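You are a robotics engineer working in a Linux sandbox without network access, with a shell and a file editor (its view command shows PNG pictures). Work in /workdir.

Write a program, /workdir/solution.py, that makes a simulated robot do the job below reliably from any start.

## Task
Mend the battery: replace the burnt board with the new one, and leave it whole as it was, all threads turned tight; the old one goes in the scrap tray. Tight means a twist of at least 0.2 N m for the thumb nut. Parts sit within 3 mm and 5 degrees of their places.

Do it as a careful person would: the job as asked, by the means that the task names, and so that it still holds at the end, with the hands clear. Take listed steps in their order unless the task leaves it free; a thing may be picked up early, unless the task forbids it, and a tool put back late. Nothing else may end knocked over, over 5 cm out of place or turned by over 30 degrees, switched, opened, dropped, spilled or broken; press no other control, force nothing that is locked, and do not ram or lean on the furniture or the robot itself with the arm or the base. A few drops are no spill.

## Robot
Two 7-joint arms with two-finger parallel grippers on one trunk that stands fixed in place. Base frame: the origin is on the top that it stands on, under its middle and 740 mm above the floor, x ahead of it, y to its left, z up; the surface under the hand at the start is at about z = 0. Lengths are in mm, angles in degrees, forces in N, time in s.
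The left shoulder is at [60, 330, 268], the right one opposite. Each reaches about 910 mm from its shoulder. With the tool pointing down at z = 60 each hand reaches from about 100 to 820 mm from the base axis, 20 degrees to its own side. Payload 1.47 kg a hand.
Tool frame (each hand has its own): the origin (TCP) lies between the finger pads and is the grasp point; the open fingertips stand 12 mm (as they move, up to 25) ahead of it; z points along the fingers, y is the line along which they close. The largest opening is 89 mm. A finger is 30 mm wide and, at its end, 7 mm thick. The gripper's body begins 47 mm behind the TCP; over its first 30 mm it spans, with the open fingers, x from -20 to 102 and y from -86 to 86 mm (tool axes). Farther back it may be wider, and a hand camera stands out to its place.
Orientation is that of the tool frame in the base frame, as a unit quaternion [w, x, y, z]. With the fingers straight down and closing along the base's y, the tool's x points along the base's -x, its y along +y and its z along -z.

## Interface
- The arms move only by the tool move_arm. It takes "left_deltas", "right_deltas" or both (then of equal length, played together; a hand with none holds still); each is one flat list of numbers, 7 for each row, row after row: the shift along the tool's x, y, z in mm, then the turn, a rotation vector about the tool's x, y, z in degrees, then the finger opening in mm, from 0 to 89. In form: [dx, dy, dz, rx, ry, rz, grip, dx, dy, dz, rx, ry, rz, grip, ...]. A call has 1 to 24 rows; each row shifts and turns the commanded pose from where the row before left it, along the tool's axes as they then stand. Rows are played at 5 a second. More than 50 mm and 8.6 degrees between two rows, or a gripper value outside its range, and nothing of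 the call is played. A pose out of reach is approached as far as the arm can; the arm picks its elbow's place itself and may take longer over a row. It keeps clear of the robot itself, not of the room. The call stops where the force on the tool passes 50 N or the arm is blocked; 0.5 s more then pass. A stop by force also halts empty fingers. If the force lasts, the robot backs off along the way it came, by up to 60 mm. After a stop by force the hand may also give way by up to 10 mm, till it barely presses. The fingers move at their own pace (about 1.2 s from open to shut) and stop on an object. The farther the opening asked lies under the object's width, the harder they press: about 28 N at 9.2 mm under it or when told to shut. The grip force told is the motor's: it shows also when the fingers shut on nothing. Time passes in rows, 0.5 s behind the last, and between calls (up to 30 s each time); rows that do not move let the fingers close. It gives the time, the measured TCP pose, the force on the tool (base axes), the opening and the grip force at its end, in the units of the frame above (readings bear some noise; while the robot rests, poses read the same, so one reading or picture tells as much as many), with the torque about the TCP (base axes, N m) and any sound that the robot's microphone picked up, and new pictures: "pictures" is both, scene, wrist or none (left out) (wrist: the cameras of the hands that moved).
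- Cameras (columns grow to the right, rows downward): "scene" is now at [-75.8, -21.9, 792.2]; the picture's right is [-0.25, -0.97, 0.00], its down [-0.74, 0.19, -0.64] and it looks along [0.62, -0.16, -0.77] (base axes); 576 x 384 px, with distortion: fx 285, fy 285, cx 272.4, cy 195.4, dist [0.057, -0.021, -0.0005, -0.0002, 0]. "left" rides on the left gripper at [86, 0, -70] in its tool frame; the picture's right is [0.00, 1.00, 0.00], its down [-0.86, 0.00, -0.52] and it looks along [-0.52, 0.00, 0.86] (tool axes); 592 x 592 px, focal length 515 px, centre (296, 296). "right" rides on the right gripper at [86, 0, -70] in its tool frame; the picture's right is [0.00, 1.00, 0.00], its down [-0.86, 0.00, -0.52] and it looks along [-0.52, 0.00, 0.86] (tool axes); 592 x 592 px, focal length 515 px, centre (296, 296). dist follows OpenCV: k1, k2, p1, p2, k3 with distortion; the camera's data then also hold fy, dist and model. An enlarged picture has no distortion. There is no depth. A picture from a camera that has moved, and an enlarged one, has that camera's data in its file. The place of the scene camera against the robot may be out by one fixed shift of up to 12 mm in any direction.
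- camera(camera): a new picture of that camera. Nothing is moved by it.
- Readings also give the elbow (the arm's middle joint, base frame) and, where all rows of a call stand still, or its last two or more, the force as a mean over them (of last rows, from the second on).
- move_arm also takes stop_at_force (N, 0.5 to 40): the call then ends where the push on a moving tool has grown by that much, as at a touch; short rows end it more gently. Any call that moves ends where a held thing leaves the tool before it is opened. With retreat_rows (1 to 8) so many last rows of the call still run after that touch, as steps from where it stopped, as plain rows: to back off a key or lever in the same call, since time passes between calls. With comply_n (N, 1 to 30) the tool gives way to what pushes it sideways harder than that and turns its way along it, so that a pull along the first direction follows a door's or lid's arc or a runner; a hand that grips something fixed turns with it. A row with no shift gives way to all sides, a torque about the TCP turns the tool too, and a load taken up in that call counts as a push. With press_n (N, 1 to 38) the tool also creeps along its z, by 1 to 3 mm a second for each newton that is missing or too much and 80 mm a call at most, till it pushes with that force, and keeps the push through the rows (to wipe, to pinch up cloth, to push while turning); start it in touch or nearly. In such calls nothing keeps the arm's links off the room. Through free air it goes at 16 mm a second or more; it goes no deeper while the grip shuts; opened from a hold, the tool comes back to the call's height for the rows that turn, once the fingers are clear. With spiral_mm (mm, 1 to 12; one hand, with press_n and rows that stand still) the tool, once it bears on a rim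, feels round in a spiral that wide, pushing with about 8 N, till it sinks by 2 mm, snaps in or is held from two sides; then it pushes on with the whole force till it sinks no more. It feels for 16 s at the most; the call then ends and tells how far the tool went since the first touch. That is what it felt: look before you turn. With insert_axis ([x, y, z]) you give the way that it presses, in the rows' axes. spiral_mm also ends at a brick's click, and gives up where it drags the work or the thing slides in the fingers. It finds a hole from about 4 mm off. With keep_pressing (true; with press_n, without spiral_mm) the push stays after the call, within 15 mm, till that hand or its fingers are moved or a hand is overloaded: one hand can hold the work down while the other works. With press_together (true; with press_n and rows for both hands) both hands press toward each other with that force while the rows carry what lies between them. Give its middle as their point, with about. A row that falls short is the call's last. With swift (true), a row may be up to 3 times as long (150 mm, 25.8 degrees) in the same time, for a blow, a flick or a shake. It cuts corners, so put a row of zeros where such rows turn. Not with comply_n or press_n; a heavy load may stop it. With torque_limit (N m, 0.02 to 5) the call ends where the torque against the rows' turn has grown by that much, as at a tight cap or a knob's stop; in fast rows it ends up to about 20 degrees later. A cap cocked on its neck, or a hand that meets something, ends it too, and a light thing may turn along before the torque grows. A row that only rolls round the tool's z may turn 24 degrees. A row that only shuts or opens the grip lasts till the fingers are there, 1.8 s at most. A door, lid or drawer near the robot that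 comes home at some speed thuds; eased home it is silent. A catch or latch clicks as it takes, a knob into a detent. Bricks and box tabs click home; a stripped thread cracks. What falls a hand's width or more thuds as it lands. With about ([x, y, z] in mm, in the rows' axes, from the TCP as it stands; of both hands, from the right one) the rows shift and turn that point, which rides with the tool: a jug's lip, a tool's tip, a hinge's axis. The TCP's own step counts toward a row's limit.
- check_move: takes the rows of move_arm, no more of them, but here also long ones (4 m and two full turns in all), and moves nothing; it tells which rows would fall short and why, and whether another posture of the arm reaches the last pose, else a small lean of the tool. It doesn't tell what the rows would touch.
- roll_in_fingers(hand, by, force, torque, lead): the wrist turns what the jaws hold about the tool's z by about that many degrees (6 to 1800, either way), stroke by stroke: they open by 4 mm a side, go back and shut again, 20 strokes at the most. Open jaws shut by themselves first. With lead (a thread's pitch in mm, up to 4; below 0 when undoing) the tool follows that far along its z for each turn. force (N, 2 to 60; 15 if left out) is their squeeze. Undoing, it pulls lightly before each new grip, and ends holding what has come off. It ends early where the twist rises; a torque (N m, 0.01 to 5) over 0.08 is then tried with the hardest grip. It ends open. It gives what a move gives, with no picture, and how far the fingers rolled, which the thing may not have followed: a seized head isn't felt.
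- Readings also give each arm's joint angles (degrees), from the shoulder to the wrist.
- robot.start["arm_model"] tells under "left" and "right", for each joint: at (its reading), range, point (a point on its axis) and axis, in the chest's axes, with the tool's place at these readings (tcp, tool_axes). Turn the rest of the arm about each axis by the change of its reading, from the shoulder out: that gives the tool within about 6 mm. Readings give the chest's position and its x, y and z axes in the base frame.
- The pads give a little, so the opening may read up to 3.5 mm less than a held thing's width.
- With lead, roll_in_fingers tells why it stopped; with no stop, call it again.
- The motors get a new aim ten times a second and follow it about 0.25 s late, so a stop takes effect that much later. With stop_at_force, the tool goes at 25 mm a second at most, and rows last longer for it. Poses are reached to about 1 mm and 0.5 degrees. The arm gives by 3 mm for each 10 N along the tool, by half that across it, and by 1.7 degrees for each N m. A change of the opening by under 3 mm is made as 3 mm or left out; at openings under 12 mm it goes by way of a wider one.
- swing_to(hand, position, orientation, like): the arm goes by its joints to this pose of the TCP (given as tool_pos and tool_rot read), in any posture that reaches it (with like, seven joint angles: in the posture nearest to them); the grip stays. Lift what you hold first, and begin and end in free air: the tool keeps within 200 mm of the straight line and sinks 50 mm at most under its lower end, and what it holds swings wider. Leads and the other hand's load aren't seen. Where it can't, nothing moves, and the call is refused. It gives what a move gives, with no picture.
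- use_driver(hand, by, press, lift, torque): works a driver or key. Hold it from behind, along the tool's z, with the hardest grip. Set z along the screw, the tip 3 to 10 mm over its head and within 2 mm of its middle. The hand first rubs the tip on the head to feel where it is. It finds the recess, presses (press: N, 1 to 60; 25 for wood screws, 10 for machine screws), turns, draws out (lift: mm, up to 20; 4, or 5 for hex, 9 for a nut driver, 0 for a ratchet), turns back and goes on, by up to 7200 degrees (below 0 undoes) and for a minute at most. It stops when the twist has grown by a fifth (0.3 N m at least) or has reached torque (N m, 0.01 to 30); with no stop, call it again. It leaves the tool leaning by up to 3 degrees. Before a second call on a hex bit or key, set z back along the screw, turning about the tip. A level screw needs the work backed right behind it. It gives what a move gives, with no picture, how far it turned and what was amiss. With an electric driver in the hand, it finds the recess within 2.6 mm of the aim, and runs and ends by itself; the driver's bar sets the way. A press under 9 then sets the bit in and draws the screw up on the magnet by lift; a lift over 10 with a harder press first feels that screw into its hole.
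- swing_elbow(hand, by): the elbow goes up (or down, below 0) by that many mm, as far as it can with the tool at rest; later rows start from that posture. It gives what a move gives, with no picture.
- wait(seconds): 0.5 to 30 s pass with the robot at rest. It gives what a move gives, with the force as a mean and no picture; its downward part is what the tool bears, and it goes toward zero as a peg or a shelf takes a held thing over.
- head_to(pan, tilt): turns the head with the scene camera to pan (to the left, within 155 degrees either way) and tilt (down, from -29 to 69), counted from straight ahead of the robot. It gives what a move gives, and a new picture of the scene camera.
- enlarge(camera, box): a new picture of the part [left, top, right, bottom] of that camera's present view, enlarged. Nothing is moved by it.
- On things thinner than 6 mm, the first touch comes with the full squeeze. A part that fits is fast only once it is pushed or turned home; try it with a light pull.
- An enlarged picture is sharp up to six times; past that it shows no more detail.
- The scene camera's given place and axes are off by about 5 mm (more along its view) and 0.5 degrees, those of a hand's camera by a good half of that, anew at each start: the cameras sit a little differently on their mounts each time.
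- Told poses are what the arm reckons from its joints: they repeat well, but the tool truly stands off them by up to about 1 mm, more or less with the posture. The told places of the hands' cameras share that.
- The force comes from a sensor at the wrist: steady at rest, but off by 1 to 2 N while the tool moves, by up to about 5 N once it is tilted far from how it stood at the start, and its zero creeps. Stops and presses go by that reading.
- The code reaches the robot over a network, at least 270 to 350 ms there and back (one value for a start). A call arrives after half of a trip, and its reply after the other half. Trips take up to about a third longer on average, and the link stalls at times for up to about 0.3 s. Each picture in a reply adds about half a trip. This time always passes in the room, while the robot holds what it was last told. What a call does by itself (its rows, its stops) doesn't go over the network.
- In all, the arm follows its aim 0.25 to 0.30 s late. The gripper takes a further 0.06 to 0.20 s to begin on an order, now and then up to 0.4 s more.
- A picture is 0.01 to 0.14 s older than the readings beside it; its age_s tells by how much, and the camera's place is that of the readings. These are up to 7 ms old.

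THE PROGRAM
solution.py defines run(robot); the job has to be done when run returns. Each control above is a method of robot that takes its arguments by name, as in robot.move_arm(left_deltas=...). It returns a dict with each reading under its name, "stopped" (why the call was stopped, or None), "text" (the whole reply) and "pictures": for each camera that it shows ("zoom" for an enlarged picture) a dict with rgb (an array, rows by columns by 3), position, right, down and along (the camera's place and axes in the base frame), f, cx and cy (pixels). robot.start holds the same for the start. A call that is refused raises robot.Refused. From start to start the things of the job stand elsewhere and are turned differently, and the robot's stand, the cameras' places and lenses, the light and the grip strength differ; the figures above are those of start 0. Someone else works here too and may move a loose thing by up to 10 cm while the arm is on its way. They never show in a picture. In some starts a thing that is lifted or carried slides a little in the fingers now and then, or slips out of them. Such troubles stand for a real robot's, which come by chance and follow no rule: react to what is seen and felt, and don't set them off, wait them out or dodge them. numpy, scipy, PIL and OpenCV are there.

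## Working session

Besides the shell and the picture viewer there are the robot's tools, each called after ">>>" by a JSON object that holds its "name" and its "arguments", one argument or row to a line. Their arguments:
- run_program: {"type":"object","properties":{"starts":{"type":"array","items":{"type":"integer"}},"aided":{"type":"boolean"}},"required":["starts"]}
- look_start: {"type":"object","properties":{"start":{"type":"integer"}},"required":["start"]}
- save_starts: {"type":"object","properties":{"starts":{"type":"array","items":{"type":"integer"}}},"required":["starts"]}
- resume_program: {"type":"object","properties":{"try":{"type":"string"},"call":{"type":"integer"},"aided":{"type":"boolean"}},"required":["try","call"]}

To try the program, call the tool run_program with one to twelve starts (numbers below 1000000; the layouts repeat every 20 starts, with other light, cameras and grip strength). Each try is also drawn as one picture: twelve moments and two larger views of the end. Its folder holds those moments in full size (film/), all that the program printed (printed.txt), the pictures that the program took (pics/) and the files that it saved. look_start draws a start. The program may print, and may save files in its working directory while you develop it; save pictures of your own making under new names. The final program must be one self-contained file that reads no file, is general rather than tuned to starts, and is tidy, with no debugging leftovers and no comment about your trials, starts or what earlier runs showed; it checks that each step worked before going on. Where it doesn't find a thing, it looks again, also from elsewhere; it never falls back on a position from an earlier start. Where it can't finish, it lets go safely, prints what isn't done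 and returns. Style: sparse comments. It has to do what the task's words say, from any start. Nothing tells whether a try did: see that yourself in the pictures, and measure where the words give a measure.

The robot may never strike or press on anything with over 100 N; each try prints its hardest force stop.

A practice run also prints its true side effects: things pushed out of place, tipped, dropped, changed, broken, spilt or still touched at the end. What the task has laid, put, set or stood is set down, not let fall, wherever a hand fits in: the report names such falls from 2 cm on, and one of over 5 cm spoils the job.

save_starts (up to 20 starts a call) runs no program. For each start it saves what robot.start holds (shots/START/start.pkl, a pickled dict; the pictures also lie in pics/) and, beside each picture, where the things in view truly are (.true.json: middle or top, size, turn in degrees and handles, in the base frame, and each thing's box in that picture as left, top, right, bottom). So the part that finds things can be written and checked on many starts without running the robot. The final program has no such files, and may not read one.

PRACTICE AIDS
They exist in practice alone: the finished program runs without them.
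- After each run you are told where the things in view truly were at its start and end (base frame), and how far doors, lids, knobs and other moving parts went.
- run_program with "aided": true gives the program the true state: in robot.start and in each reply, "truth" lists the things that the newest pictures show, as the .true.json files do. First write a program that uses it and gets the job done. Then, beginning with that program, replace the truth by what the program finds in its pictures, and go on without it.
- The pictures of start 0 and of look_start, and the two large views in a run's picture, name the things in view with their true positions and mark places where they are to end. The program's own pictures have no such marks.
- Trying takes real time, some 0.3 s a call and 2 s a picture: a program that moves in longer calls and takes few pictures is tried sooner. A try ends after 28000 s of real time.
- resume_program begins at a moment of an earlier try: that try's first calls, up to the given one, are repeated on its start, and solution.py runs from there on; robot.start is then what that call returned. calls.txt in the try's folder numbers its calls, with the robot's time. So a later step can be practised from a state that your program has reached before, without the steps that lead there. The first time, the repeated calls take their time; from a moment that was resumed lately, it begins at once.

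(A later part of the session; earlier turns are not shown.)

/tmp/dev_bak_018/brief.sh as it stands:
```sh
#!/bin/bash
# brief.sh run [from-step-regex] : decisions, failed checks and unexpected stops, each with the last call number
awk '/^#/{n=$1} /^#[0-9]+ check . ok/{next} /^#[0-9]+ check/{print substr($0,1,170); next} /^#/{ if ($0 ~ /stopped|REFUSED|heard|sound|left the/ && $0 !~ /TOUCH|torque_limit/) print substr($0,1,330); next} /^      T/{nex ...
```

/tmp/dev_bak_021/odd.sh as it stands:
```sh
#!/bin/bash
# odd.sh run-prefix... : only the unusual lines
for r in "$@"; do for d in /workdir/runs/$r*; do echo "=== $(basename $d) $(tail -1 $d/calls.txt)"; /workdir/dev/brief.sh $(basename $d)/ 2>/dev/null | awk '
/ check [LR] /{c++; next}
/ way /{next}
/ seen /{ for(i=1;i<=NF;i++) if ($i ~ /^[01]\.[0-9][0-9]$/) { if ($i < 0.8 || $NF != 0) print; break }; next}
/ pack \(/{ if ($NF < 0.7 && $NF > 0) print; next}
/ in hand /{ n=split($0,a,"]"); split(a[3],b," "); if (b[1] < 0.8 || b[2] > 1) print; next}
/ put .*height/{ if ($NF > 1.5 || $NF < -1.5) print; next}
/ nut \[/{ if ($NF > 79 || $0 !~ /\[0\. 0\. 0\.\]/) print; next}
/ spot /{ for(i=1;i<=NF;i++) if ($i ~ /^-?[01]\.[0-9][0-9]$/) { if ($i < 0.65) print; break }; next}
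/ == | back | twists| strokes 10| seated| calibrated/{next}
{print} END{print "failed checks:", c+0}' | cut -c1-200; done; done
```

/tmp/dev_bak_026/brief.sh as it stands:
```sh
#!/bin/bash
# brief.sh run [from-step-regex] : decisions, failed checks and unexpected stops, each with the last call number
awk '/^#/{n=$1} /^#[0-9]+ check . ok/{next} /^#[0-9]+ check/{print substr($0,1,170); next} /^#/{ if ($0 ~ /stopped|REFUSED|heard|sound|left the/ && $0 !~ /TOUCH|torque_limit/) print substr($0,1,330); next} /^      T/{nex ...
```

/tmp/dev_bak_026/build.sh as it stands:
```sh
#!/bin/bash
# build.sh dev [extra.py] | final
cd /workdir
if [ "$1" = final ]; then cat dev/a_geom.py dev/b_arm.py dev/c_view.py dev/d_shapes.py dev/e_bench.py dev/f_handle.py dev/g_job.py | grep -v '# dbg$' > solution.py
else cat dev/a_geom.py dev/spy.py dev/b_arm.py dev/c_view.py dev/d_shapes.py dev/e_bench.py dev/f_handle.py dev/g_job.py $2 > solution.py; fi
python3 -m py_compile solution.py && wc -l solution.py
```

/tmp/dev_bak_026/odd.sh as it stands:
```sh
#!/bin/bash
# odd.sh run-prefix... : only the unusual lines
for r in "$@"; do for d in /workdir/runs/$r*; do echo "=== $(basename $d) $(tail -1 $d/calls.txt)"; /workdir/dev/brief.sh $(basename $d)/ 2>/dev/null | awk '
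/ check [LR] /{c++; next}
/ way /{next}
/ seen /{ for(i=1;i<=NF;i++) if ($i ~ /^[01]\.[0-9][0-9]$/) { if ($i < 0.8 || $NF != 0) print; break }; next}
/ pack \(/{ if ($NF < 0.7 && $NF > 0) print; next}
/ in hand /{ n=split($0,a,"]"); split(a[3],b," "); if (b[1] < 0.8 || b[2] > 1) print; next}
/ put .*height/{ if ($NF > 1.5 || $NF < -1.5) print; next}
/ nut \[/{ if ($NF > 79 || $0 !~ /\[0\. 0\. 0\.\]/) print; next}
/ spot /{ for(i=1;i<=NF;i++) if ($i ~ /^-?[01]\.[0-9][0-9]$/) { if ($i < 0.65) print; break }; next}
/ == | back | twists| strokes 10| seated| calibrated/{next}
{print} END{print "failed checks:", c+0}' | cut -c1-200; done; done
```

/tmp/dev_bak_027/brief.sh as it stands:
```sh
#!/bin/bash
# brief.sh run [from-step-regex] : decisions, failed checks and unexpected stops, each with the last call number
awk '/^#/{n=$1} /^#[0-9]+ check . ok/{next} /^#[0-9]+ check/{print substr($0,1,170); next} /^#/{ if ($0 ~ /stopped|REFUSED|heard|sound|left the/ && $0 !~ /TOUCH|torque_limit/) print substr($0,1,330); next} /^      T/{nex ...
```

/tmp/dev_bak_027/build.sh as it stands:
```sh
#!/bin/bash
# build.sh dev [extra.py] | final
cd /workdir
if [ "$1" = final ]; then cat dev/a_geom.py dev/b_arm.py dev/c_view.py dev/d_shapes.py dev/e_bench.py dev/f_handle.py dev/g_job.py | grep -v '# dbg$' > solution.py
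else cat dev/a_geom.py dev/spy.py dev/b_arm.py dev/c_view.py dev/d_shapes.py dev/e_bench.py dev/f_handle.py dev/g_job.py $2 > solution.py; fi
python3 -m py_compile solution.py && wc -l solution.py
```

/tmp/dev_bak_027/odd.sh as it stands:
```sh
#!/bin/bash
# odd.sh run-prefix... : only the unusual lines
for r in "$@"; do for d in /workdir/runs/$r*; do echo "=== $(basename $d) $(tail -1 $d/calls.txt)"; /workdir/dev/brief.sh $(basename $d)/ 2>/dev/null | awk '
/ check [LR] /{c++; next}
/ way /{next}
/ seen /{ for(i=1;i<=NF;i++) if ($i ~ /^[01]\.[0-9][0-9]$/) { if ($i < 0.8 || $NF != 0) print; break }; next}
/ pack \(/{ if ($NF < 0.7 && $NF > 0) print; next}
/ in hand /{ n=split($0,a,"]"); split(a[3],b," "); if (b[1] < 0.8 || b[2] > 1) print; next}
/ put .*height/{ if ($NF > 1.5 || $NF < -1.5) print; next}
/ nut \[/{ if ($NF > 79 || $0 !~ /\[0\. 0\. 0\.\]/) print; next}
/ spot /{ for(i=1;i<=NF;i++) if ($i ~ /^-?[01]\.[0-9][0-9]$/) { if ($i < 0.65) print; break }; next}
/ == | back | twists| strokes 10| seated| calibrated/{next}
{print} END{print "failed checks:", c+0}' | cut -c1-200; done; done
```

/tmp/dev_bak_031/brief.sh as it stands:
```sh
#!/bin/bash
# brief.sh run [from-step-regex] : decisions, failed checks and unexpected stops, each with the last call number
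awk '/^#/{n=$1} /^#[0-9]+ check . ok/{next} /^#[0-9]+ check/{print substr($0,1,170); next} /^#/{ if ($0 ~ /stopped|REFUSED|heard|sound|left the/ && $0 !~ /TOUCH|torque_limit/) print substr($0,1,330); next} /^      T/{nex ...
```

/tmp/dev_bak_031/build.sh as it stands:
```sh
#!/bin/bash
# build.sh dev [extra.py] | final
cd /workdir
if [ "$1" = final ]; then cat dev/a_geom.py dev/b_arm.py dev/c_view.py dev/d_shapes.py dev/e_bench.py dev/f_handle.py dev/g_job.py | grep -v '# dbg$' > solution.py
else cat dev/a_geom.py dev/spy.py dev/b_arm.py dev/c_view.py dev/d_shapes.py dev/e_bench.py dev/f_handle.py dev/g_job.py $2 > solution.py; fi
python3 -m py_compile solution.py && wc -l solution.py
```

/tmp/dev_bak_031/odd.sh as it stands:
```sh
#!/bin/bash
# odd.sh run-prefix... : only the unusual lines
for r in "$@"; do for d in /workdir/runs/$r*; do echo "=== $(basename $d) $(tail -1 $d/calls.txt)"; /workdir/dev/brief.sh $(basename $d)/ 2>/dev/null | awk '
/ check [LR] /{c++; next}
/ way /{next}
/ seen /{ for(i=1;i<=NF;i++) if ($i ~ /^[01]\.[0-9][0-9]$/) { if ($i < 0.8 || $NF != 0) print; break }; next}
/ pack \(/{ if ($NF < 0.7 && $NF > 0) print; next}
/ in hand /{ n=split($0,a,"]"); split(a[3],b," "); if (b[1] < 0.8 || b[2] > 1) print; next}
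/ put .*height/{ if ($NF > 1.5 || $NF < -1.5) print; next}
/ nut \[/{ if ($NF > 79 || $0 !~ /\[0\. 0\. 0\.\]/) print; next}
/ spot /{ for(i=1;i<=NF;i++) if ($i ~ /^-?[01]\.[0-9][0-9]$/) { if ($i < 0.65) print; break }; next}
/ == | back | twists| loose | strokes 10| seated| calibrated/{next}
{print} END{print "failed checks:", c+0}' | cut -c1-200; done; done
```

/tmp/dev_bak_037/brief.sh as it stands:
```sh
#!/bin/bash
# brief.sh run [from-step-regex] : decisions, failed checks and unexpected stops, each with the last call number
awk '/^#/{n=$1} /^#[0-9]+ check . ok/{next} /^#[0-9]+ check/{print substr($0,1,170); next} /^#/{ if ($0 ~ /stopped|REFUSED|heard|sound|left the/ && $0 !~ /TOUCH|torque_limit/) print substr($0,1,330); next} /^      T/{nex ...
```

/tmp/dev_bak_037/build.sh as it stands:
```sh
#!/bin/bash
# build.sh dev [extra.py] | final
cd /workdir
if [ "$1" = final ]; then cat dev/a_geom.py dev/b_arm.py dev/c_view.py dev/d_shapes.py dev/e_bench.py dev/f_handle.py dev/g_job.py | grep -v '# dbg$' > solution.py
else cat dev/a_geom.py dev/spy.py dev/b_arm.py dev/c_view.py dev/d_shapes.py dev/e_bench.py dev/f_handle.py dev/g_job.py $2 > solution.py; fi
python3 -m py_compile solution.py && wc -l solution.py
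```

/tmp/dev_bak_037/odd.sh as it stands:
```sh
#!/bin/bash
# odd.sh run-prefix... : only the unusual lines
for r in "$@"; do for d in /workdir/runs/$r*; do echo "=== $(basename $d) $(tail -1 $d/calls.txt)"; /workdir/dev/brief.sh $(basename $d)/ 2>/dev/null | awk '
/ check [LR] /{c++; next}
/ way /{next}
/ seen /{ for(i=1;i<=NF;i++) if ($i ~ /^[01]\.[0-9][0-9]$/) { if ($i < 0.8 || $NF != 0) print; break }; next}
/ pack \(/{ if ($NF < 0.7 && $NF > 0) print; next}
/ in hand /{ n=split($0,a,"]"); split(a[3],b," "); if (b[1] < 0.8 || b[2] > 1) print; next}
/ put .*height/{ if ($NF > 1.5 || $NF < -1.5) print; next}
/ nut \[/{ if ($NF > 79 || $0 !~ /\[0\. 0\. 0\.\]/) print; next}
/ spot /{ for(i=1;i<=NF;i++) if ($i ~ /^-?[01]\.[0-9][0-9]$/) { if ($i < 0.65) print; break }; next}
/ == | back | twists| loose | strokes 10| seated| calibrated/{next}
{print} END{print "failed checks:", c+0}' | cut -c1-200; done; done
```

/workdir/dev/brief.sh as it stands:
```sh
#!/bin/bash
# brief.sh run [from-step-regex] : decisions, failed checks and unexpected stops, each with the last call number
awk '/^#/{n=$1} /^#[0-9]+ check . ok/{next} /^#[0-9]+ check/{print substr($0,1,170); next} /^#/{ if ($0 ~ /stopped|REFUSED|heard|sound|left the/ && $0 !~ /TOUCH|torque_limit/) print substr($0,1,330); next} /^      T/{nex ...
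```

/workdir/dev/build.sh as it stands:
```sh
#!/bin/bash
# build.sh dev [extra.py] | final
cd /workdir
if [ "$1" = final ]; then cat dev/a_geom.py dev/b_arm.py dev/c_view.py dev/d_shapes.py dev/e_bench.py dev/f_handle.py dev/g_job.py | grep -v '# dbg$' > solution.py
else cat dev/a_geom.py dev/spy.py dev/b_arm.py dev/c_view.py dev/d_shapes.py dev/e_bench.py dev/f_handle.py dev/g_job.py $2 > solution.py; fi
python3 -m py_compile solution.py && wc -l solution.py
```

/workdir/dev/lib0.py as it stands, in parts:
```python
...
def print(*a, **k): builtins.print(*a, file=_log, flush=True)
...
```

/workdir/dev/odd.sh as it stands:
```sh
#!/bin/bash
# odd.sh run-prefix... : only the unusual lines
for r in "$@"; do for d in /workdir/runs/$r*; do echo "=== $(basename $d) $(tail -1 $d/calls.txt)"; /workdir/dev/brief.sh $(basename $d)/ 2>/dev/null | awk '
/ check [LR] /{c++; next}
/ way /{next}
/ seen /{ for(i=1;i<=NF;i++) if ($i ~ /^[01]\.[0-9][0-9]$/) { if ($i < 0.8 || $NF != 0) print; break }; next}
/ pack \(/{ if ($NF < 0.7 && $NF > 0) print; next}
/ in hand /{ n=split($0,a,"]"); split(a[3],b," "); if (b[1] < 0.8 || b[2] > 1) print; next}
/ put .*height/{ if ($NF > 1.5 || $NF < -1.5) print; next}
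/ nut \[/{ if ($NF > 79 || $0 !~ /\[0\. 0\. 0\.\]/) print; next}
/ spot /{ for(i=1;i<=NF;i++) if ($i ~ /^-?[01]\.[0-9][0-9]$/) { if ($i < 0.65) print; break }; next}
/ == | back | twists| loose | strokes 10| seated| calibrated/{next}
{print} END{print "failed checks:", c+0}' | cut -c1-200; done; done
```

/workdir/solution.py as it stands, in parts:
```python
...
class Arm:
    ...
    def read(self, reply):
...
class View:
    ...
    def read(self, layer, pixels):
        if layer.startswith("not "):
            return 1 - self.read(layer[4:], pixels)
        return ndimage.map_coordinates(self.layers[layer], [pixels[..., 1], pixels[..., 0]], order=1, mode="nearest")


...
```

View /workdir/runs/041_start341/film.png

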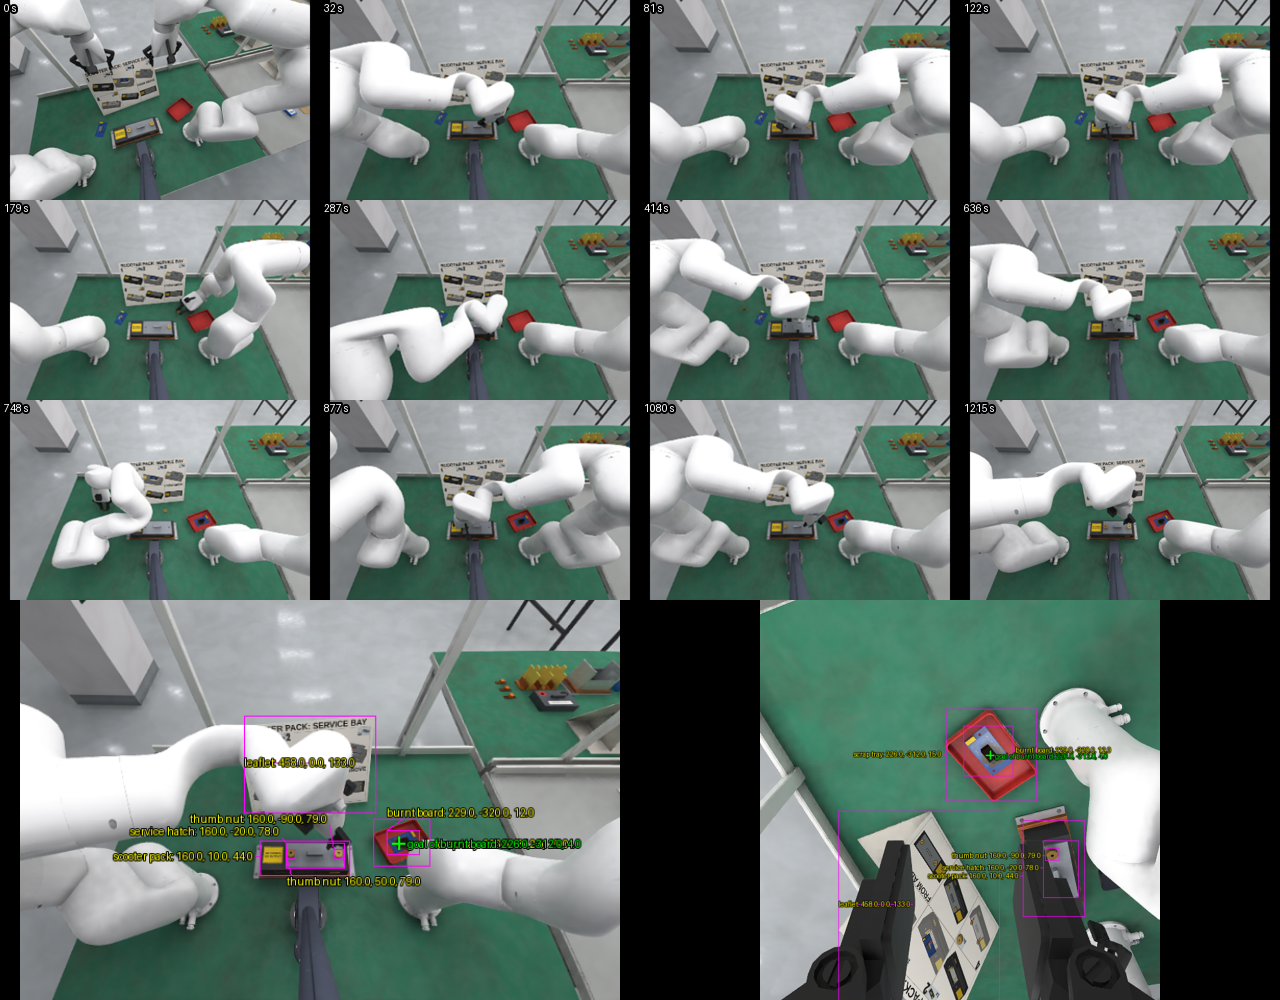

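>>> {"name": "run_program", "arguments": {
  "starts": [342,347,348,350,353,354,355,358,361,371,377,364],
  "aided": true
}}

```text
start 342: the program ran to its end; ended at 798 s after 401 calls; force stops 0; side effects: none; picture: runs/042_start342/film.png
truly, at the start (base frame, mm): new board middle [170.0, 247.0, 8.0], turned 87.0 degrees; service hatch middle [260.0, -70.0, 79.0], turned -90.0 degrees; thumb nut middle [260.0, 0.0, 79.0], turned -90.0 degrees; thumb nut middle [260.0, -140.0, 79.0], turned -90.0 degrees; scrap top [327.0, -346.0, 4.0], turned -123.0 degrees; leaflet middle [555.0, -210.0, 133.0], turned -84.0 degrees; scrap tray middle [327.0, -346.0, 15.0], turned -123.0 degrees; scooter pack middle [260.0, -40.0, 44.0], turned -90.0 degrees
truly, at the end (base frame, mm): service hatch middle [261.0, -71.0, 78.0], turned -90.0 degrees; thumb nut middle [260.0, 0.0, 79.0], turned -71.0 degrees; thumb nut middle [261.0, -140.0, 79.0], turned -76.0 degrees; burnt board middle [332.0, -341.0, 12.0], turned 57.0 degrees; scrap top [327.0, -346.0, 4.0], turned -123.0 degrees; scooter pack middle [260.0, -40.0, 44.0], turned -90.0 degrees; leaflet middle [555.0, -210.0, 133.0], turned -84.0 degrees; scrap tray middle [327.0, -346.0, 15.0], turned -123.0 degrees
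The new board is in, the pack is closed with both nuts tight, and the burnt board is in the tray.

start 347: the program ran to its end; ended at 929 s after 433 calls; force stops 0; side effects: none; picture: runs/042_start347/film.png
truly, at the start (base frame, mm): new board middle [197.0, 135.0, 8.0], turned 133.0 degrees; service hatch middle [260.0, -120.0, 79.0], turned -90.0 degrees; thumb nut middle [260.0, -50.0, 79.0], turned -90.0 degrees; thumb nut middle [260.0, -190.0, 79.0], turned -90.0 degrees; scrap top [214.0, -356.0, 4.0], turned -96.0 degrees; leaflet middle [509.0, -139.0, 133.0], turned -82.0 degrees; scrap tray middle [214.0, -356.0, 15.0], turned -96.0 degrees; scooter pack middle [260.0, -90.0, 44.0], turned -90.0 degrees
truly, at the end (base frame, mm): service hatch middle [261.0, -119.0, 78.0], turned -90.0 degrees; thumb nut middle [260.0, -50.0, 79.0], turned 84.0 degrees; thumb nut middle [260.0, -190.0, 79.0], turned 134.0 degrees; burnt board middle [214.0, -356.0, 12.0], turned -96.0 degrees; scrap top [214.0, -356.0, 4.0], turned -96.0 degrees; scooter pack middle [260.0, -90.0, 44.0], turned -90.0 degrees; leaflet middle [510.0, -139.0, 133.0], turned -83.0 degrees; scrap tray middle [214.0, -356.0, 15.0], turned -96.0 degrees
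The new board is in, the pack is closed with both nuts tight, and the burnt board is in the tray.

start 348: the program ran to its end; ended at 842 s after 398 calls; force stops 0; side effects: none; picture: runs/042_start348/film.png
truly, at the start (base frame, mm): new board middle [276.0, 194.0, 8.0], turned -26.0 degrees; service hatch middle [260.0, -70.0, 79.0], turned -90.0 degrees; thumb nut middle [260.0, 0.0, 79.0], turned -90.0 degrees; thumb nut middle [260.0, -140.0, 79.0], turned -90.0 degrees; scrap top [252.0, -303.0, 4.0], turned -108.0 degrees; scooter pack middle [260.0, -40.0, 44.0], turned -90.0 degrees; leaflet middle [518.0, -229.0, 133.0], turned -79.0 degrees
truly, at the end (base frame, mm): service hatch middle [260.0, -71.0, 78.0], turned -90.0 degrees; thumb nut middle [260.0, -1.0, 79.0], turned -63.0 degrees; thumb nut middle [259.0, -141.0, 79.0], turned -75.0 degrees; burnt board middle [252.0, -305.0, 12.0], turned -108.0 degrees; scrap top [252.0, -303.0, 4.0], turned -108.0 degrees; scooter pack middle [260.0, -41.0, 44.0], turned -90.0 degrees; scrap tray middle [252.0, -303.0, 15.0], turned -108.0 degrees; leaflet middle [518.0, -229.0, 133.0], turned -79.0 degrees
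The new board is in, the pack is closed with both nuts tight, and the burnt board is in the tray.

start 350: the program ran to its end; ended at 725 s after 346 calls; force stops 0; side effects: none; picture: runs/042_start350/film.png
truly, at the start (base frame, mm): new board middle [271.0, -40.0, 8.0], turned -142.0 degrees; service hatch middle [570.0, -40.0, 79.0], turned 0.0 degrees; thumb nut middle [500.0, -40.0, 79.0], turned 0.0 degrees; thumb nut middle [640.0, -40.0, 79.0], turned 0.0 degrees; scrap top [872.0, -102.0, 4.0], turned -4.0 degrees; leaflet middle [563.0, 204.0, 133.0], turned 14.0 degrees; scooter pack middle [540.0, -40.0, 44.0], turned 0.0 degrees
truly, at the end (base frame, mm): service hatch middle [570.0, -39.0, 78.0], turned 0.0 degrees; thumb nut middle [500.0, -40.0, 79.0], turned 19.0 degrees; thumb nut middle [640.0, -40.0, 79.0], turned 24.0 degrees; burnt board middle [870.0, -102.0, 12.0], turned -4.0 degrees; scooter pack middle [540.0, -40.0, 44.0], turned 0.0 degrees; leaflet middle [563.0, 204.0, 133.0], turned 14.0 degrees; scrap tray middle [872.0, -102.0, 15.0], turned -4.0 degrees
The new board is in, the pack is closed with both nuts tight, and the burnt board is in the tray.

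start 353: the program ran to its end; ended at 844 s after 387 calls; force stops 0; side effects: none; picture: runs/042_start353/film.png
truly, at the start (base frame, mm): new board middle [241.0, 285.0, 8.0], turned -114.0 degrees; service hatch middle [260.0, 30.0, 79.0], turned -90.0 degrees; thumb nut middle [260.0, 100.0, 79.0], turned -90.0 degrees; thumb nut middle [260.0, -40.0, 79.0], turned -90.0 degrees; scrap top [272.0, -278.0, 4.0], turned -69.0 degrees; leaflet middle [512.0, -76.0, 133.0], turned -81.0 degrees; scooter pack middle [260.0, 60.0, 44.0], turned -90.0 degrees; scrap tray middle [272.0, -278.0, 15.0], turned -69.0 degrees
truly, at the end (base frame, mm): service hatch middle [260.0, 30.0, 78.0], turned -90.0 degrees; thumb nut middle [260.0, 100.0, 79.0], turned -73.0 degrees; thumb nut middle [260.0, -40.0, 79.0], turned -70.0 degrees; burnt board middle [271.0, -275.0, 12.0], turned -69.0 degrees; scrap top [272.0, -278.0, 4.0], turned -69.0 degrees; scooter pack middle [260.0, 60.0, 44.0], turned -90.0 degrees; leaflet middle [512.0, -76.0, 133.0], turned -81.0 degrees; scrap tray middle [272.0, -278.0, 15.0], turned -69.0 degrees
The new board is in, the pack is closed with both nuts tight, and the burnt board is in the tray.

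start 354: the program ran to its end; ended at 818 s after 396 calls; force stops 0; side effects: none; picture: runs/042_start354/film.png
truly, at the start (base frame, mm): new board middle [186.0, 286.0, 8.0], turned 72.0 degrees; service hatch middle [260.0, 30.0, 79.0], turned -90.0 degrees; thumb nut middle [260.0, 100.0, 79.0], turned -90.0 degrees; thumb nut middle [260.0, -40.0, 79.0], turned -90.0 degrees; scrap top [250.0, -250.0, 4.0], turned -82.0 degrees; leaflet middle [515.0, -17.0, 133.0], turned -105.0 degrees; scrap tray middle [250.0, -250.0, 15.0], turned -82.0 degrees; scooter pack middle [260.0, 60.0, 44.0], turned -90.0 degrees
truly, at the end (base frame, mm): service hatch middle [260.0, 29.0, 78.0], turned -90.0 degrees; thumb nut middle [260.0, 99.0, 79.0], turned -20.0 degrees; thumb nut middle [260.0, -41.0, 79.0], turned -1.0 degrees; burnt board middle [250.0, -242.0, 12.0], turned -82.0 degrees; scrap top [250.0, -250.0, 4.0], turned -82.0 degrees; scooter pack middle [260.0, 59.0, 44.0], turned -90.0 degrees; leaflet middle [515.0, -17.0, 133.0], turned -105.0 degrees; scrap tray middle [250.0, -250.0, 15.0], turned -82.0 degrees
The new board is in, the pack is closed with both nuts tight, and the burnt board is in the tray.

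start 355: the program ran to its end; ended at 768 s after 377 calls; force stops 0; side effects: none; picture: runs/042_start355/film.png
truly, at the start (base frame, mm): new board middle [157.0, 210.0, 8.0], turned -151.0 degrees; service hatch middle [260.0, -70.0, 79.0], turned -90.0 degrees; thumb nut middle [260.0, 0.0, 79.0], turned -90.0 degrees; thumb nut middle [260.0, -140.0, 79.0], turned -90.0 degrees; scrap top [260.0, -329.0, 4.0], turned -99.0 degrees; leaflet middle [544.0, -130.0, 133.0], turned -84.0 degrees; scrap tray middle [260.0, -329.0, 15.0], turned -99.0 degrees; scooter pack middle [260.0, -40.0, 44.0], turned -90.0 degrees
truly, at the end (base frame, mm): service hatch middle [261.0, -71.0, 78.0], turned -90.0 degrees; thumb nut middle [260.0, -1.0, 79.0], turned -32.0 degrees; thumb nut middle [260.0, -141.0, 79.0], turned -77.0 degrees; burnt board middle [261.0, -324.0, 12.0], turned -99.0 degrees; scrap top [260.0, -329.0, 4.0], turned -99.0 degrees; scooter pack middle [260.0, -41.0, 44.0], turned -90.0 degrees; leaflet middle [544.0, -130.0, 133.0], turned -84.0 degrees; scrap tray middle [260.0, -329.0, 15.0], turned -99.0 degrees
The new board is in, the pack is closed with both nuts tight, and the burnt board is in the tray.

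start 358: the program ran to its end; ended at 986 s after 574 calls; force stops 0; side effects: none; picture: runs/042_start358/film.png
truly, at the start (base frame, mm): service hatch middle [260.0, 130.0, 79.0], turned -90.0 degrees; thumb nut middle [260.0, 200.0, 79.0], turned -90.0 degrees; thumb nut middle [260.0, 60.0, 79.0], turned -90.0 degrees; scrap top [152.0, -72.0, 4.0], turned -86.0 degrees; leaflet middle [506.0, 106.0, 133.0], turned -91.0 degrees; scooter pack middle [260.0, 160.0, 44.0], turned -90.0 degrees; scrap tray middle [152.0, -72.0, 15.0], turned -86.0 degrees
truly, at the end (base frame, mm): service hatch middle [260.0, 130.0, 78.0], turned -90.0 degrees; thumb nut middle [260.0, 199.0, 79.0], turned -137.0 degrees; thumb nut middle [260.0, 59.0, 79.0], turned -71.0 degrees; burnt board middle [152.0, -72.0, 12.0], turned -86.0 degrees; scrap top [152.0, -72.0, 4.0], turned -86.0 degrees; scooter pack middle [260.0, 159.0, 44.0], turned -90.0 degrees; leaflet middle [506.0, 106.0, 133.0], turned -91.0 degrees; scrap tray middle [152.0, -72.0, 15.0], turned -86.0 degrees
The new board is in, the pack is closed with both nuts tight, and the burnt board is in the tray.

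start 361: the program ran to its end; ended at 773 s after 360 calls; force stops 0; side effects: none; picture: runs/042_start361/film.png
truly, at the start (base frame, mm): new board middle [249.0, 224.0, 8.0], turned -23.0 degrees; service hatch middle [160.0, -20.0, 79.0], turned -90.0 degrees; thumb nut middle [160.0, 50.0, 79.0], turned -90.0 degrees; thumb nut middle [160.0, -90.0, 79.0], turned -90.0 degrees; scrap top [226.0, -312.0, 4.0], turned -69.0 degrees; leaflet middle [458.0, 0.0, 133.0], turned -83.0 degrees; scrap tray middle [226.0, -312.0, 15.0], turned -69.0 degrees; scooter pack middle [160.0, 10.0, 44.0], turned -90.0 degrees
truly, at the end (base frame, mm): service hatch middle [160.0, -20.0, 78.0], turned -90.0 degrees; thumb nut middle [160.0, 49.0, 79.0], turned -74.0 degrees; thumb nut middle [160.0, -91.0, 79.0], turned -78.0 degrees; burnt board middle [225.0, -312.0, 12.0], turned -69.0 degrees; scrap top [226.0, -312.0, 4.0], turned -69.0 degrees; scooter pack middle [160.0, 9.0, 44.0], turned -90.0 degrees; leaflet middle [458.0, 0.0, 133.0], turned -83.0 degrees; scrap tray middle [226.0, -312.0, 15.0], turned -69.0 degrees
The new board is in, the pack is closed with both nuts tight, and the burnt board is in the tray.

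start 371: the program ran to its end; ended at 793 s after 373 calls; force stops 0; side effects: none; picture: runs/042_start371/film.png
truly, at the start (base frame, mm): service hatch middle [260.0, 230.0, 79.0], turned -90.0 degrees; thumb nut middle [260.0, 300.0, 79.0], turned -90.0 degrees; thumb nut middle [260.0, 160.0, 79.0], turned -90.0 degrees; scrap top [164.0, -11.0, 4.0], turned -116.0 degrees; leaflet middle [512.0, 282.0, 133.0], turned -92.0 degrees; scooter pack middle [260.0, 260.0, 44.0], turned -90.0 degrees; scrap tray middle [164.0, -11.0, 15.0], turned -116.0 degrees
truly, at the end (base frame, mm): new board middle [260.0, 231.0, 58.0], turned -90.0 degrees; service hatch middle [260.0, 231.0, 78.0], turned -90.0 degrees; thumb nut middle [260.0, 300.0, 79.0], turned 164.0 degrees; thumb nut middle [259.0, 160.0, 79.0], turned -81.0 degrees; burnt board middle [165.0, -9.0, 12.0], turned -116.0 degrees; scrap top [164.0, -11.0, 4.0], turned -116.0 degrees; scooter pack middle [260.0, 260.0, 44.0], turned -90.0 degrees; leaflet middle [512.0, 282.0, 133.0], turned -92.0 degrees; scrap tray middle [164.0, -11.0, 15.0], turned -116.0 degrees
The new board is in, the pack is closed with both nuts tight, and the burnt board is in the tray.

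start 377: the program ran to its end; ended at 819 s after 411 calls; force stops 0; side effects: none; picture: runs/042_start377/film.png
truly, at the start (base frame, mm): new board middle [204.0, 217.0, 8.0], turned 25.0 degrees; service hatch middle [260.0, -170.0, 79.0], turned -90.0 degrees; thumb nut middle [260.0, -100.0, 79.0], turned -90.0 degrees; thumb nut middle [260.0, -240.0, 79.0], turned -90.0 degrees; leaflet middle [453.0, -125.0, 133.0], turned -96.0 degrees; scooter pack middle [260.0, -140.0, 44.0], turned -90.0 degrees
truly, at the end (base frame, mm): service hatch middle [260.0, -169.0, 78.0], turned -90.0 degrees; thumb nut middle [260.0, -99.0, 79.0], turned -16.0 degrees; thumb nut middle [259.0, -239.0, 79.0], turned -69.0 degrees; burnt board middle [170.0, -478.0, 12.0], turned -104.0 degrees; scrap top [170.0, -478.0, 4.0], turned -104.0 degrees; scooter pack middle [260.0, -139.0, 44.0], turned -90.0 degrees; leaflet middle [453.0, -125.0, 133.0], turned -96.0 degrees; scrap tray middle [170.0, -478.0, 15.0], turned -104.0 degrees
The new board is in, the pack is closed with both nuts tight, and the burnt board is in the tray.

start 364: the program ran to its end; ended at 799 s after 387 calls; force stops 0; side effects: none; picture: runs/042_start364/film.png
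truly, at the start (base frame, mm): new board middle [43.0, 207.0, 8.0], turned -151.0 degrees; service hatch middle [260.0, -20.0, 79.0], turned -90.0 degrees; thumb nut middle [260.0, 50.0, 79.0], turned -90.0 degrees; thumb nut middle [260.0, -90.0, 79.0], turned -90.0 degrees; scrap top [268.0, -262.0, 4.0], turned -79.0 degrees; leaflet middle [565.0, -12.0, 133.0], turned -78.0 degrees; scrap tray middle [268.0, -262.0, 15.0], turned -79.0 degrees; scooter pack middle [260.0, 10.0, 44.0], turned -90.0 degrees
truly, at the end (base frame, mm): new board middle [260.0, -20.0, 58.0], turned -90.0 degrees; service hatch middle [260.0, -20.0, 78.0], turned -90.0 degrees; thumb nut middle [260.0, 50.0, 79.0], turned 99.0 degrees; thumb nut middle [260.0, -90.0, 79.0], turned -161.0 degrees; burnt board middle [270.0, -269.0, 12.0], turned -79.0 degrees; scrap top [268.0, -262.0, 4.0], turned -79.0 degrees; scooter pack middle [260.0, 10.0, 44.0], turned -90.0 degrees; leaflet middle [565.0, -12.0, 133.0], turned -78.0 degrees; scrap tray middle [268.0, -262.0, 15.0], turned -79.0 degrees
The new board is in, the pack is closed with both nuts tight, and the burnt board is in the tray.
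```

```bash
cd /workdir && dev/odd.sh 042_ | cut -c1-190 | head -150
```

```text
=== 042_start342 401 798.2 s move_arm
#1 spot scrap tray 0.54 (332.0 -352.0 0.0|61.1 0.0)
#154 move_ R t344 n18 g0.0 p[339.2,238.8,99.2] yaw179.9 tilt0.2 q[69,39,-8,82,6,58,-119] F[0.4,-0.4,-1.1] Mz0.00 gap0.0/22 heard: thud / stopped in row 18 (right hand): the held thing left t
#154 MISSING hatch
#232 seen new board 0.70 (261.3 -71.3 50.1|-90.1 0.0) 0
#247 in hand hatch [-0.06 -0.13 -5.65] [-0.16 -0.15 -0.12] 0.77 6 (260.5 -71.6 131.9|-90.2 0.5)
#252 put hatch [0. 0. 0.] height 6.46
#308 turns 6.03
#377 turns 6.00
#399 closed 0.90
failed checks: 17
=== 042_start347 433 929.1 s move_arm
#108 put thumb nut [0. 0. 0.] height 4.71
#166 move_ L t393 n17 g0.0 p[307.0,18.8,152.0] yaw-59.2 tilt0.1 q[95,-10,-43,138,-9,49,0] F[-0.5,0.1,-0.3] Mz0.00 gap0.0/20 stopped in row 5 (left hand): the held thing left the tool; the co
#166 MISSING hatch
#170 seen hatch 0.70 (353.0 -51.2 0.1|89.5 0.0) 0
#252 put new board [0. 0. 0.] height 6.58
#309 pack (262.0 -88.9 0.7|-89.9 0.0) 0.68
#340 turns 6.01
#377 in hand thumb nut [-0.31 0.69 0.13] [-0.11 0.08 -0. ] 0.76 6 (264.8 -187.0 147.2|52.0 0.1)
#379 in hand thumb nut [ 0.41 0.11 -0.28] [ 0.33 -0.36 0. ] 0.79 6 (263.1 -188.2 86.6|51.4 0.5)
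#408 turns 6.45
#431 closed 0.94
failed checks: 5
=== 042_start348 398 841.4 s move_arm
#1 spot new board 0.53 (259.7 190.7 0.0|-29.0 0.0)
#99 in hand thumb nut [0.51 0.24 6.99] [-0.13 0. -0. ] 0.89 3 (399.6 40.5 69.1|90.3 0.1)
#104 put thumb nut [0. 0. 0.] height 5.39
#299 turns 6.01
#344 nut [0. 0. 0.] height 80.30
#374 turns 6.02
#396 closed 0.90
failed checks: 0
=== 042_start350 346 725.3 s move_arm
#153 in hand burnt board [ 0.3 -0.76 1.1 ] [-0.17 -1.02 0.19] 0.82 6 (853.4 -100.2 82.2|-4.1 1.1)
#254 turns 6.04
#291 in hand thumb nut [-0.22 0.66 0.41] [-0.11 -0.25 -0. ] 0.78 6 (639.0 -39.3 148.9|-123.2 0.3)
#322 turns 6.01
#344 closed 0.95
failed checks: 0
=== 042_start353 387 843.5 s move_arm
#294 turns 8.36
#363 turns 6.02
#385 closed 0.96
failed checks: 0
=== 042_start354 396 818.1 s move_arm
#223 seen new board 0.27 (263.0 28.3 51.7|-90.1 9.6) 0
#306 turns 5.98
#372 turns 6.01
#394 closed 0.95
failed checks: 16
=== 042_start355 377 767.9 s move_arm
#119 in hand thumb nut [-0.18 -0.61 1.27] [-0.25 -0.19 -0. ] 0.78 6 (381.1 159.5 70.9|0.1 0.4)
#202 in hand new board [-0.05 -0.32 0.97] [-0.12 0.43 0.07] 0.81 6 (262.2 -53.4 119.0|-89.8 0.6)
#225 in hand hatch [ 0.03 -0.07 0.03] [-0.35 0.07 -0. ] 0.72 6 (261.6 -69.5 138.6|-89.8 0.8)
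#225 pack (261.6 -40.6 -0.0|-90.0 0.0) 0.05
#284 turns 6.00
#353 turns 6.00
#375 closed 0.80
failed checks: 4
=== 042_start358 574 985.8 s move_arm
#1 spot new board 0.37 (272.7 99.7 0.0|-169.0 0.0)
#92 put thumb nut [0. 0. 0.] height 3.44
#134 in hand thumb nut [-0.03 0.22 -0.7 ] [ 0. -0.26 -0. ] 0.61 6 (280.1 -80.2 68.8|0.2 0.3)
#398 turns 5.99
#499 turns 6.05
#572 closed 0.95
failed checks: 68
=== 042_start361 360 773.1 s move_arm
#268 turns 6.02
#336 turns 6.01
#358 closed 0.97
failed checks: 0
=== 042_start364 387 798.5 s move_arm
#77 in hand thumb nut [-0.35 0.01 -7.63] [-0.45 6.8 0.02] 0.25 6 (400.2 -99.8 63.9|-89.8 7.0)
#82 put thumb nut [0. 0. 0.] height 7.30
#144 in hand hatch [-0.56 -0.21 0.04] [-0.57 -0.06 0.07] 0.77 6 (280.4 260.6 69.6|0.2 0.6)
#238 in hand hatch [ 0.45 0.53 -6.81] [0.03 0.13 0.15] 0.80 6 (258.8 -18.3 131.7|-89.5 0.0)
#294 turns 5.97
#363 turns 6.01
#385 closed 0.96
failed checks: 8
=== 042_start371 373 792.9 s move_arm
#1 spot new board 0.45 (684.3 385.7 0.0|89.1 0.0)
#130 in hand thumb nut [ 0.07 0.67 -0.32] [0.16 0.27 0. ] 0.62 6 (299.9 -39.1 69.8|0.1 0.5)
#188 seen new board 0.78 (164.7 461.0 1.0|-36.6 2.0) 0
#206 seen new board 0.78 (259.3 230.0 50.1|-90.0 0.0) 0
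#282 turns 6.02
#349 turns 6.02
#371 closed 0.90
failed checks: 0
=== 042_start377 411 819.1 s move_arm
#1 spot scrap tray 0.14 (684.0 -280.0 0.0|160.4 0.0)
#141 put thumb nut [0. 0. 0.] height 2.27
#268 move_ L t533 n24 g13.2 p[190.3,-114.3,157.4] yaw-109.4 tilt0.1 q[56,3,17,125,-1,51,-34] F[0.2,0.3,0.2] Mz0.00 gap12.8/0 heard: thud / stopped in row 13 (left hand): the held thing left 
#268 MISSING thumb nut
#295 nut [0. 0. 0.] height 79.54
#319 turns 6.05
#387 turns 6.00
#409 closed 0.96
failed checks: 4
```

```bash
cd /workdir && dev/brief.sh 042_start347/ | grep -v "^#[0-9]* check" | cut -c1-170 | head -120
```

```text
 == find the things
#1 spot pack 0.92 (259.0 -99.7 0.0|-91.3 0.0)
#1 back 470.89046792022714 ['left', 'right']
#1 spot leaflet 0.98 (508.0 -144.0 0.0|-80.6 0.0)
#1 spot scrap tray 0.81 (212.0 -368.0 0.0|84.0 0.0)
#1 spot new board 0.88 (194.7 125.7 0.0|133.7 0.0)
#1 == measure the pack
#20 calibrated right (260.0 -91.0 0.1|-90.0 0.1) 0.94 [-0.05 -0.09 4.3 ] [ 0.19 0.21 -0.1 ]
#38 calibrated left (260.8 -90.6 0.0|-90.1 0.1) 0.94 [-1.21 -1.44 4.78] [-0.09 0.24 -0.22]
#38 == take off a thumb nut
#43 pack (260.7 -90.2 -0.1|-90.0 0.0) 0.97
#58 loose [0.14 0.13 0.05 0.03 0.03 0.02 0.03 0.03 0.03 0.03]
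#77 seen thumb nut 1.08 (261.1 -50.1 75.7|-90.0 0.0) 0
#82 pack (261.2 -89.7 -0.1|-90.0 0.1) 0.80
#96 loose [ 0.01 0.02 0.01 0.01 0.01 0.02 0.01 0.02 -0. ]
#103 in hand thumb nut [ 0.67 -0.13 5.71] [ 0.02 0.45 -0. ] 0.99 1 (159.6 -119.5 73.1|179.9 0.6)
#108 put thumb nut [0. 0. 0.] height 4.71
#112 seen thumb nut 0.92 (159.4 -120.0 0.1|0.0 0.0) 0
#112 == take off a thumb nut
#116 pack (261.4 -90.1 0.2|-90.1 0.0) 0.96
#131 loose [0.18 0.17 0.1 0.06 0.01 0.04 0.02 0.02 0.03 0.03]
#145 in hand thumb nut [0.17 1.07 0.2 ] [-0.05 -0.23 -0. ] 0.83 1 (321.2 141.2 70.9|-0.0 0.3)
#148 put thumb nut [0. 0. 0.] height -0.20
#152 seen thumb nut 0.88 (319.8 139.4 0.1|-0.0 0.0) 0
#152 == take off the hatch
#152 way hatch left 2.3 grip 0/0 (320.0 240.0 0.0|-0.1 0.0) rolls 24 -19 stretch 425 199 z 152
#155 seen hatch 0.97 (261.4 -119.9 67.6|89.9 0.0) 0
#155 way hatch left 2.3 grip 0/0 (320.0 240.0 0.0|-0.1 0.0) rolls 24 -19 stretch 424 199 z 152
#166 move_ L t393 n17 g0.0 p[307.0,18.8,152.0] yaw-59.2 tilt0.1 q[95,-10,-43,138,-9,49,0] F[-0.5,0.1,-0.3] Mz0.00 gap0.0/20 stopped in row 5 (left hand): the held thing l
#166 MISSING hatch
#170 seen hatch 0.70 (353.0 -51.2 0.1|89.5 0.0) 0
#173 seen hatch 0.85 (353.4 -52.1 3.9|89.9 6.0) 0
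#173 way hatch left 13.3 grip -90/0 (320.0 240.0 0.0|-0.1 0.0) rolls 130 71 stretch 424 199 z 210
#177 seen hatch 1.00 (352.7 -51.8 3.9|-90.1 5.9) 0
#177 way hatch left 13.3 grip -90/0 (320.0 240.0 0.0|-0.1 0.0) rolls 130 71 stretch 424 199 z 210
#186 in hand hatch [0.79 0.49 0.62] [ 0.21 -0.15 -0.19] 0.85 1 (320.4 238.9 70.0|-0.7 0.4)
#191 put hatch [0. 0. 0.] height 1.02
#195 seen hatch 1.00 (320.5 240.2 -0.0|0.1 0.0) 0
#195 == put the burnt board in the scrap tray
#195 way burnt board left 1.9 grip 0/15 (213.8 -358.9 4.0|-96.0 0.0) rolls 28 21 stretch 361 570 z 136
#200 way burnt board left 2.3 grip 0/15 (223.7 -360.0 4.0|-96.0 0.0) rolls 28 22 stretch 361 573 z 136
#203 seen burnt board 0.90 (261.4 -120.5 50.6|-90.1 0.0) 0
#203 way burnt board left 2.3 grip 0/15 (223.7 -360.0 4.0|-96.0 0.0) rolls 28 22 stretch 362 573 z 137
#214 in hand burnt board [ 0.2 0.35 -3.31] [-0.29 -0.2 -0.08] 1.00 1 (211.5 -374.2 77.5|-96.3 0.4)
#214 seen scrap tray 0.99 (214.6 -357.0 0.7|83.9 0.0) 0
#219 put burnt board [0. 0. 0.] height 0.54
#223 seen burnt board 1.00 (215.1 -356.9 5.1|-95.9 0.0) 0
#223 seen scrap tray 1.00 (214.7 -356.9 1.0|83.8 0.1) 0
#223 == fit the new board
#223 way new board right 1.4 grip 0/0 (261.3 -120.1 50.0|-90.1 0.0) rolls -60 136 stretch 399 222 z 148
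#231 seen new board 0.97 (197.4 134.1 0.3|133.1 0.0) 0
#231 way new board right 1.4 grip 0/0 (259.9 -121.0 50.0|-90.0 0.0) rolls -60 136 stretch 408 221 z 148
#232 way new board right 1.8 grip 0/15 (259.9 -121.0 50.0|-90.0 0.0) rolls -67 142 stretch 378 274 z 149
#235 seen new board 0.95 (197.2 134.1 0.3|133.2 0.0) 0
#235 way new board right 1.8 grip 0/15 (259.9 -121.0 50.0|-90.0 0.0) rolls -68 142 stretch 378 274 z 149
#247 in hand new board [ 2.86 -0.2 -4.52] [-0.31 6.39 0.07] 0.89 1 (257.0 -104.0 115.0|-89.8 6.5)
#247 pack (260.4 -90.4 0.3|-90.1 0.0) 1.00
#252 put new board [0. 0. 0.] height 6.58
#254 in hand new board [ 0.3 0.06 -2.16] [-0.08 -4.84 -0.1 ] 1.00 1 (257.6 -117.8 77.9|-89.8 4.6)
#259 put new board [0. 0. 0.] height 0.82
#263 seen new board 0.94 (260.5 -119.8 50.5|-89.9 0.0) 0
#263 pack (260.5 -90.3 0.1|-90.1 0.1) 1.00
#263 == fit the hatch
#263 way hatch right 0.0 grip 180/0 (260.4 -120.3 68.0|-90.1 0.0) rolls -115 -44 stretch 551 228 z 153
#267 seen hatch 1.00 (319.6 239.6 -0.2|0.1 0.0) 0
#267 way hatch right 0.0 grip 180/0 (260.4 -120.3 68.0|-90.1 0.0) rolls -115 -44 stretch 550 228 z 153
#278 in hand hatch [-0.41 -0.17 -2.91] [ 0.24 -0. 0.03] 0.88 1 (258.3 -118.1 134.7|-89.5 0.4)
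#278 pack (260.5 -90.3 0.0|-90.1 0.0) 0.00
#283 put hatch [0. 0. 0.] height 0.29
#287 seen hatch 0.98 (261.1 -120.2 68.2|90.0 0.1) 0
#287 pack (260.6 -90.4 0.5|-90.1 0.0) 0.98
#287 == screw a thumb nut on tight
#287 way thumb nut left 1.0 grip 180/0 (260.6 -50.4 78.0|-0.1 0.0) rolls 102 118 stretch 385 364 z 162
#293 seen thumb nut 0.94 (159.5 -119.8 0.0|0.0 0.0) 0
#293 way thumb nut left 1.0 grip 180/0 (261.5 -50.1 78.0|-0.1 0.0) rolls 102 118 stretch 385 364 z 162
#309 in hand thumb nut [0.86 0.55 0.56] [-0.22 -0.25 -0. ] 0.86 1 (260.5 -47.9 145.7|-122.5 0.2)
#309 pack (262.0 -88.9 0.7|-89.9 0.0) 0.68
#311 in hand thumb nut [-0.34 -0.34 0.23] [-0.15 -0.09 0. ] 0.88 1 (260.5 -48.2 83.9|-122.0 0.4)
#316 nut [0. 0. 0.] height 78.28
#340 turns 6.01
#357 twists [0.19 0.15 0.13 0.09 0.13 0.39 0.3 0.26 0.23 0.16 0.13 0.17 0.35 0.3 ]
#359 == screw a thumb nut on tight
#359 way thumb nut left 0.0 grip 0/0 (262.1 -188.9 78.0|-89.9 0.0) rolls -36 21 stretch 246 488 z 155
#362 seen thumb nut 0.92 (320.2 139.7 0.0|0.0 0.0) 0
#362 way thumb nut left 0.0 grip 0/0 (262.1 -188.9 78.0|-89.9 0.0) rolls -36 21 stretch 246 488 z 155
#377 in hand thumb nut [-0.31 0.69 0.13] [-0.11 0.08 -0. ] 0.76 6 (264.8 -187.0 147.2|52.0 0.1)
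#377 pack (260.5 -90.2 0.1|-90.4 0.0) 1.00
#379 in hand thumb nut [ 0.41 0.11 -0.28] [ 0.33 -0.36 0. ] 0.79 6 (263.1 -188.2 86.6|51.4 0.5)
#384 nut [0. 0. 0.] height 78.55
#408 turns 6.45
#425 twists [0.18 0.1 0.08 0.11 0.22 0.31 0.14 0.21 0.17 0.11 0.1 0.11 0.22 0.34]
#427 == check the closed pack
#431 closed 0.94
#431 seen thumb nut 0.98 (260.6 -50.2 72.8|-90.4 0.0) 0
#431 seen thumb nut 1.06 (260.0 -189.7 73.3|-90.4 0.0) 0
```

```bash
cd /workdir && dev/build.sh final && cp solution.py tmp/final_v2.py && awk 'length>120{print FILENAME": "FNR": "length}' solution.py; grep -nE "log\(|Spy|truth|dbg|show\(|traceback|open\(|pickle|sleep" solution.py; python3 - <<'E'
import ast,re,collections
src=open('/workdir/solution.py').read()
t=ast.parse(src)
names=collections.Counter(re.findall(r'[A-Za-z_]\w*',src))
defs=set()
for n in ast.walk(t):
    if isinstance(n,(ast.FunctionDef,ast.ClassDef)): defs.add(n.name)
    elif isinstance(n,ast.Name) and isinstance(n.ctx,ast.Store): defs.add(n.id)
    elif isinstance(n,ast.Attribute) and isinstance(n.ctx,ast.Store): defs.add(n.attr)
    elif isinstance(n,ast.alias): defs.add(n.asname or n.name)
    elif isinstance(n,ast.arg): defs.add(n.arg)
print("used once:",[d for d in defs if names[d]<2])
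import builtins
loaded={n.id for n in ast.walk(t) if isinstance(n,ast.Name) and isinstance(n.ctx,ast.Load)}
exc={n.name for n in ast.walk(t) if isinstance(n,ast.ExceptHandler) and n.name}
print("undefined:",loaded-defs-exc-set(dir(builtins)))
for f in ast.walk(t):
    if isinstance(f,ast.FunctionDef):
        st={n.id for n in ast.walk(f) if isinstance(n,ast.Name) and isinstance(n.ctx,ast.Store)}
        ld={n.id for n in ast.walk(f) if isinstance(n,ast.Name) and isinstance(n.ctx,ast.Load)}
        u=st-ld-{'_'}
        if u: print("unused local",f.name,u)
E
grep -n "#" solution.py | cut -c1-150
```

```text
1710 solution.py
used once: ['run']
undefined: set()
35:# ---------------------------------------------------------------- geometry
123:# ---------------------------------------------------------------- arms
125:TIP = 24.5  # fingertips ahead of the TCP at a narrow opening
128:REACH = (152.0, 643.0)  # from the shoulder to the wrist centre
288:            if "left the tool" in stopped:  # no obstacle; this may be told a call after the fingers have shown it
315:# ---------------------------------------------------------------- pictures
422:# ---------------------------------------------------------------- shapes
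424:# A patch is a level set of points that should show one colour. A rim is the edge of a face, across
425:# which a layer of the picture falls; where the side wall shows beside the face, it is sought `drop`
426:# lower, or not at all. Bumps are parts that stand up and may hide a rim.
543:# ---------------------------------------------------------------- finding and measuring
551:    return np.where((mat * votes).max(0) > 0.8, mat, mean)  # mat that one view shows may be hidden in the others
644:# ---------------------------------------------------------------- the bench and what is on it
693:# A lie is one way in which a thing can rest. Its grips take a thing to its place, or, if it has fallen
694:# over, tip it a step toward the first lie. The spare grips only fetch it out of a tight corner.
718:        self.fitters = []  # the arms that may handle it in the pack
719:        self.failures = []  # tool poses at which it wasn't got
782:        self.headroom = 12.0  # kept when crossing over things; it grows with each bump
927:# ---------------------------------------------------------------- handling
933:IN_FINGERS = (4, 1, 3, 1, 5, 1)  # along and about the axes of the tool
956:        self.pack_by_arm = {}  # each arm reckons the pack's place a little differently
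958:    # ---- moving
1025:    # ---- looking
1073:        if thing is bench.tray:  # unless its ends show, it is where it was
1157:    # ---- planning
1243:    # ---- taking and setting down
1297:            if goal.base is bench.tray:  # a step back brings the tray's near end into the picture
1377:# ---------------------------------------------------------------- the job
1381:THREAD_START = 78.0  # height of a nut that has sunk onto its stud
1383:FEWEST_TURNS = 4.5  # a nut that stops sooner is jammed
1384:FREE, TIGHT, AMPLE = 0.12, 0.22, 0.28  # twists in N m
1386:STROKES = ((-120, 10), (-150, 10), (-90, 10), (-95, 8), (-150, 8), (-45, 8), (-70, 6), (-145, 6), (0, 6))  # roll, rows
1388:ELBOW_ROOM = 250.0  # an arm that stands nearer to the bench's frame is only tucked away
1396:        self.rolls = None  # the wrist's stroke at the stud in hand
1491:    # ---- thumb nuts
```

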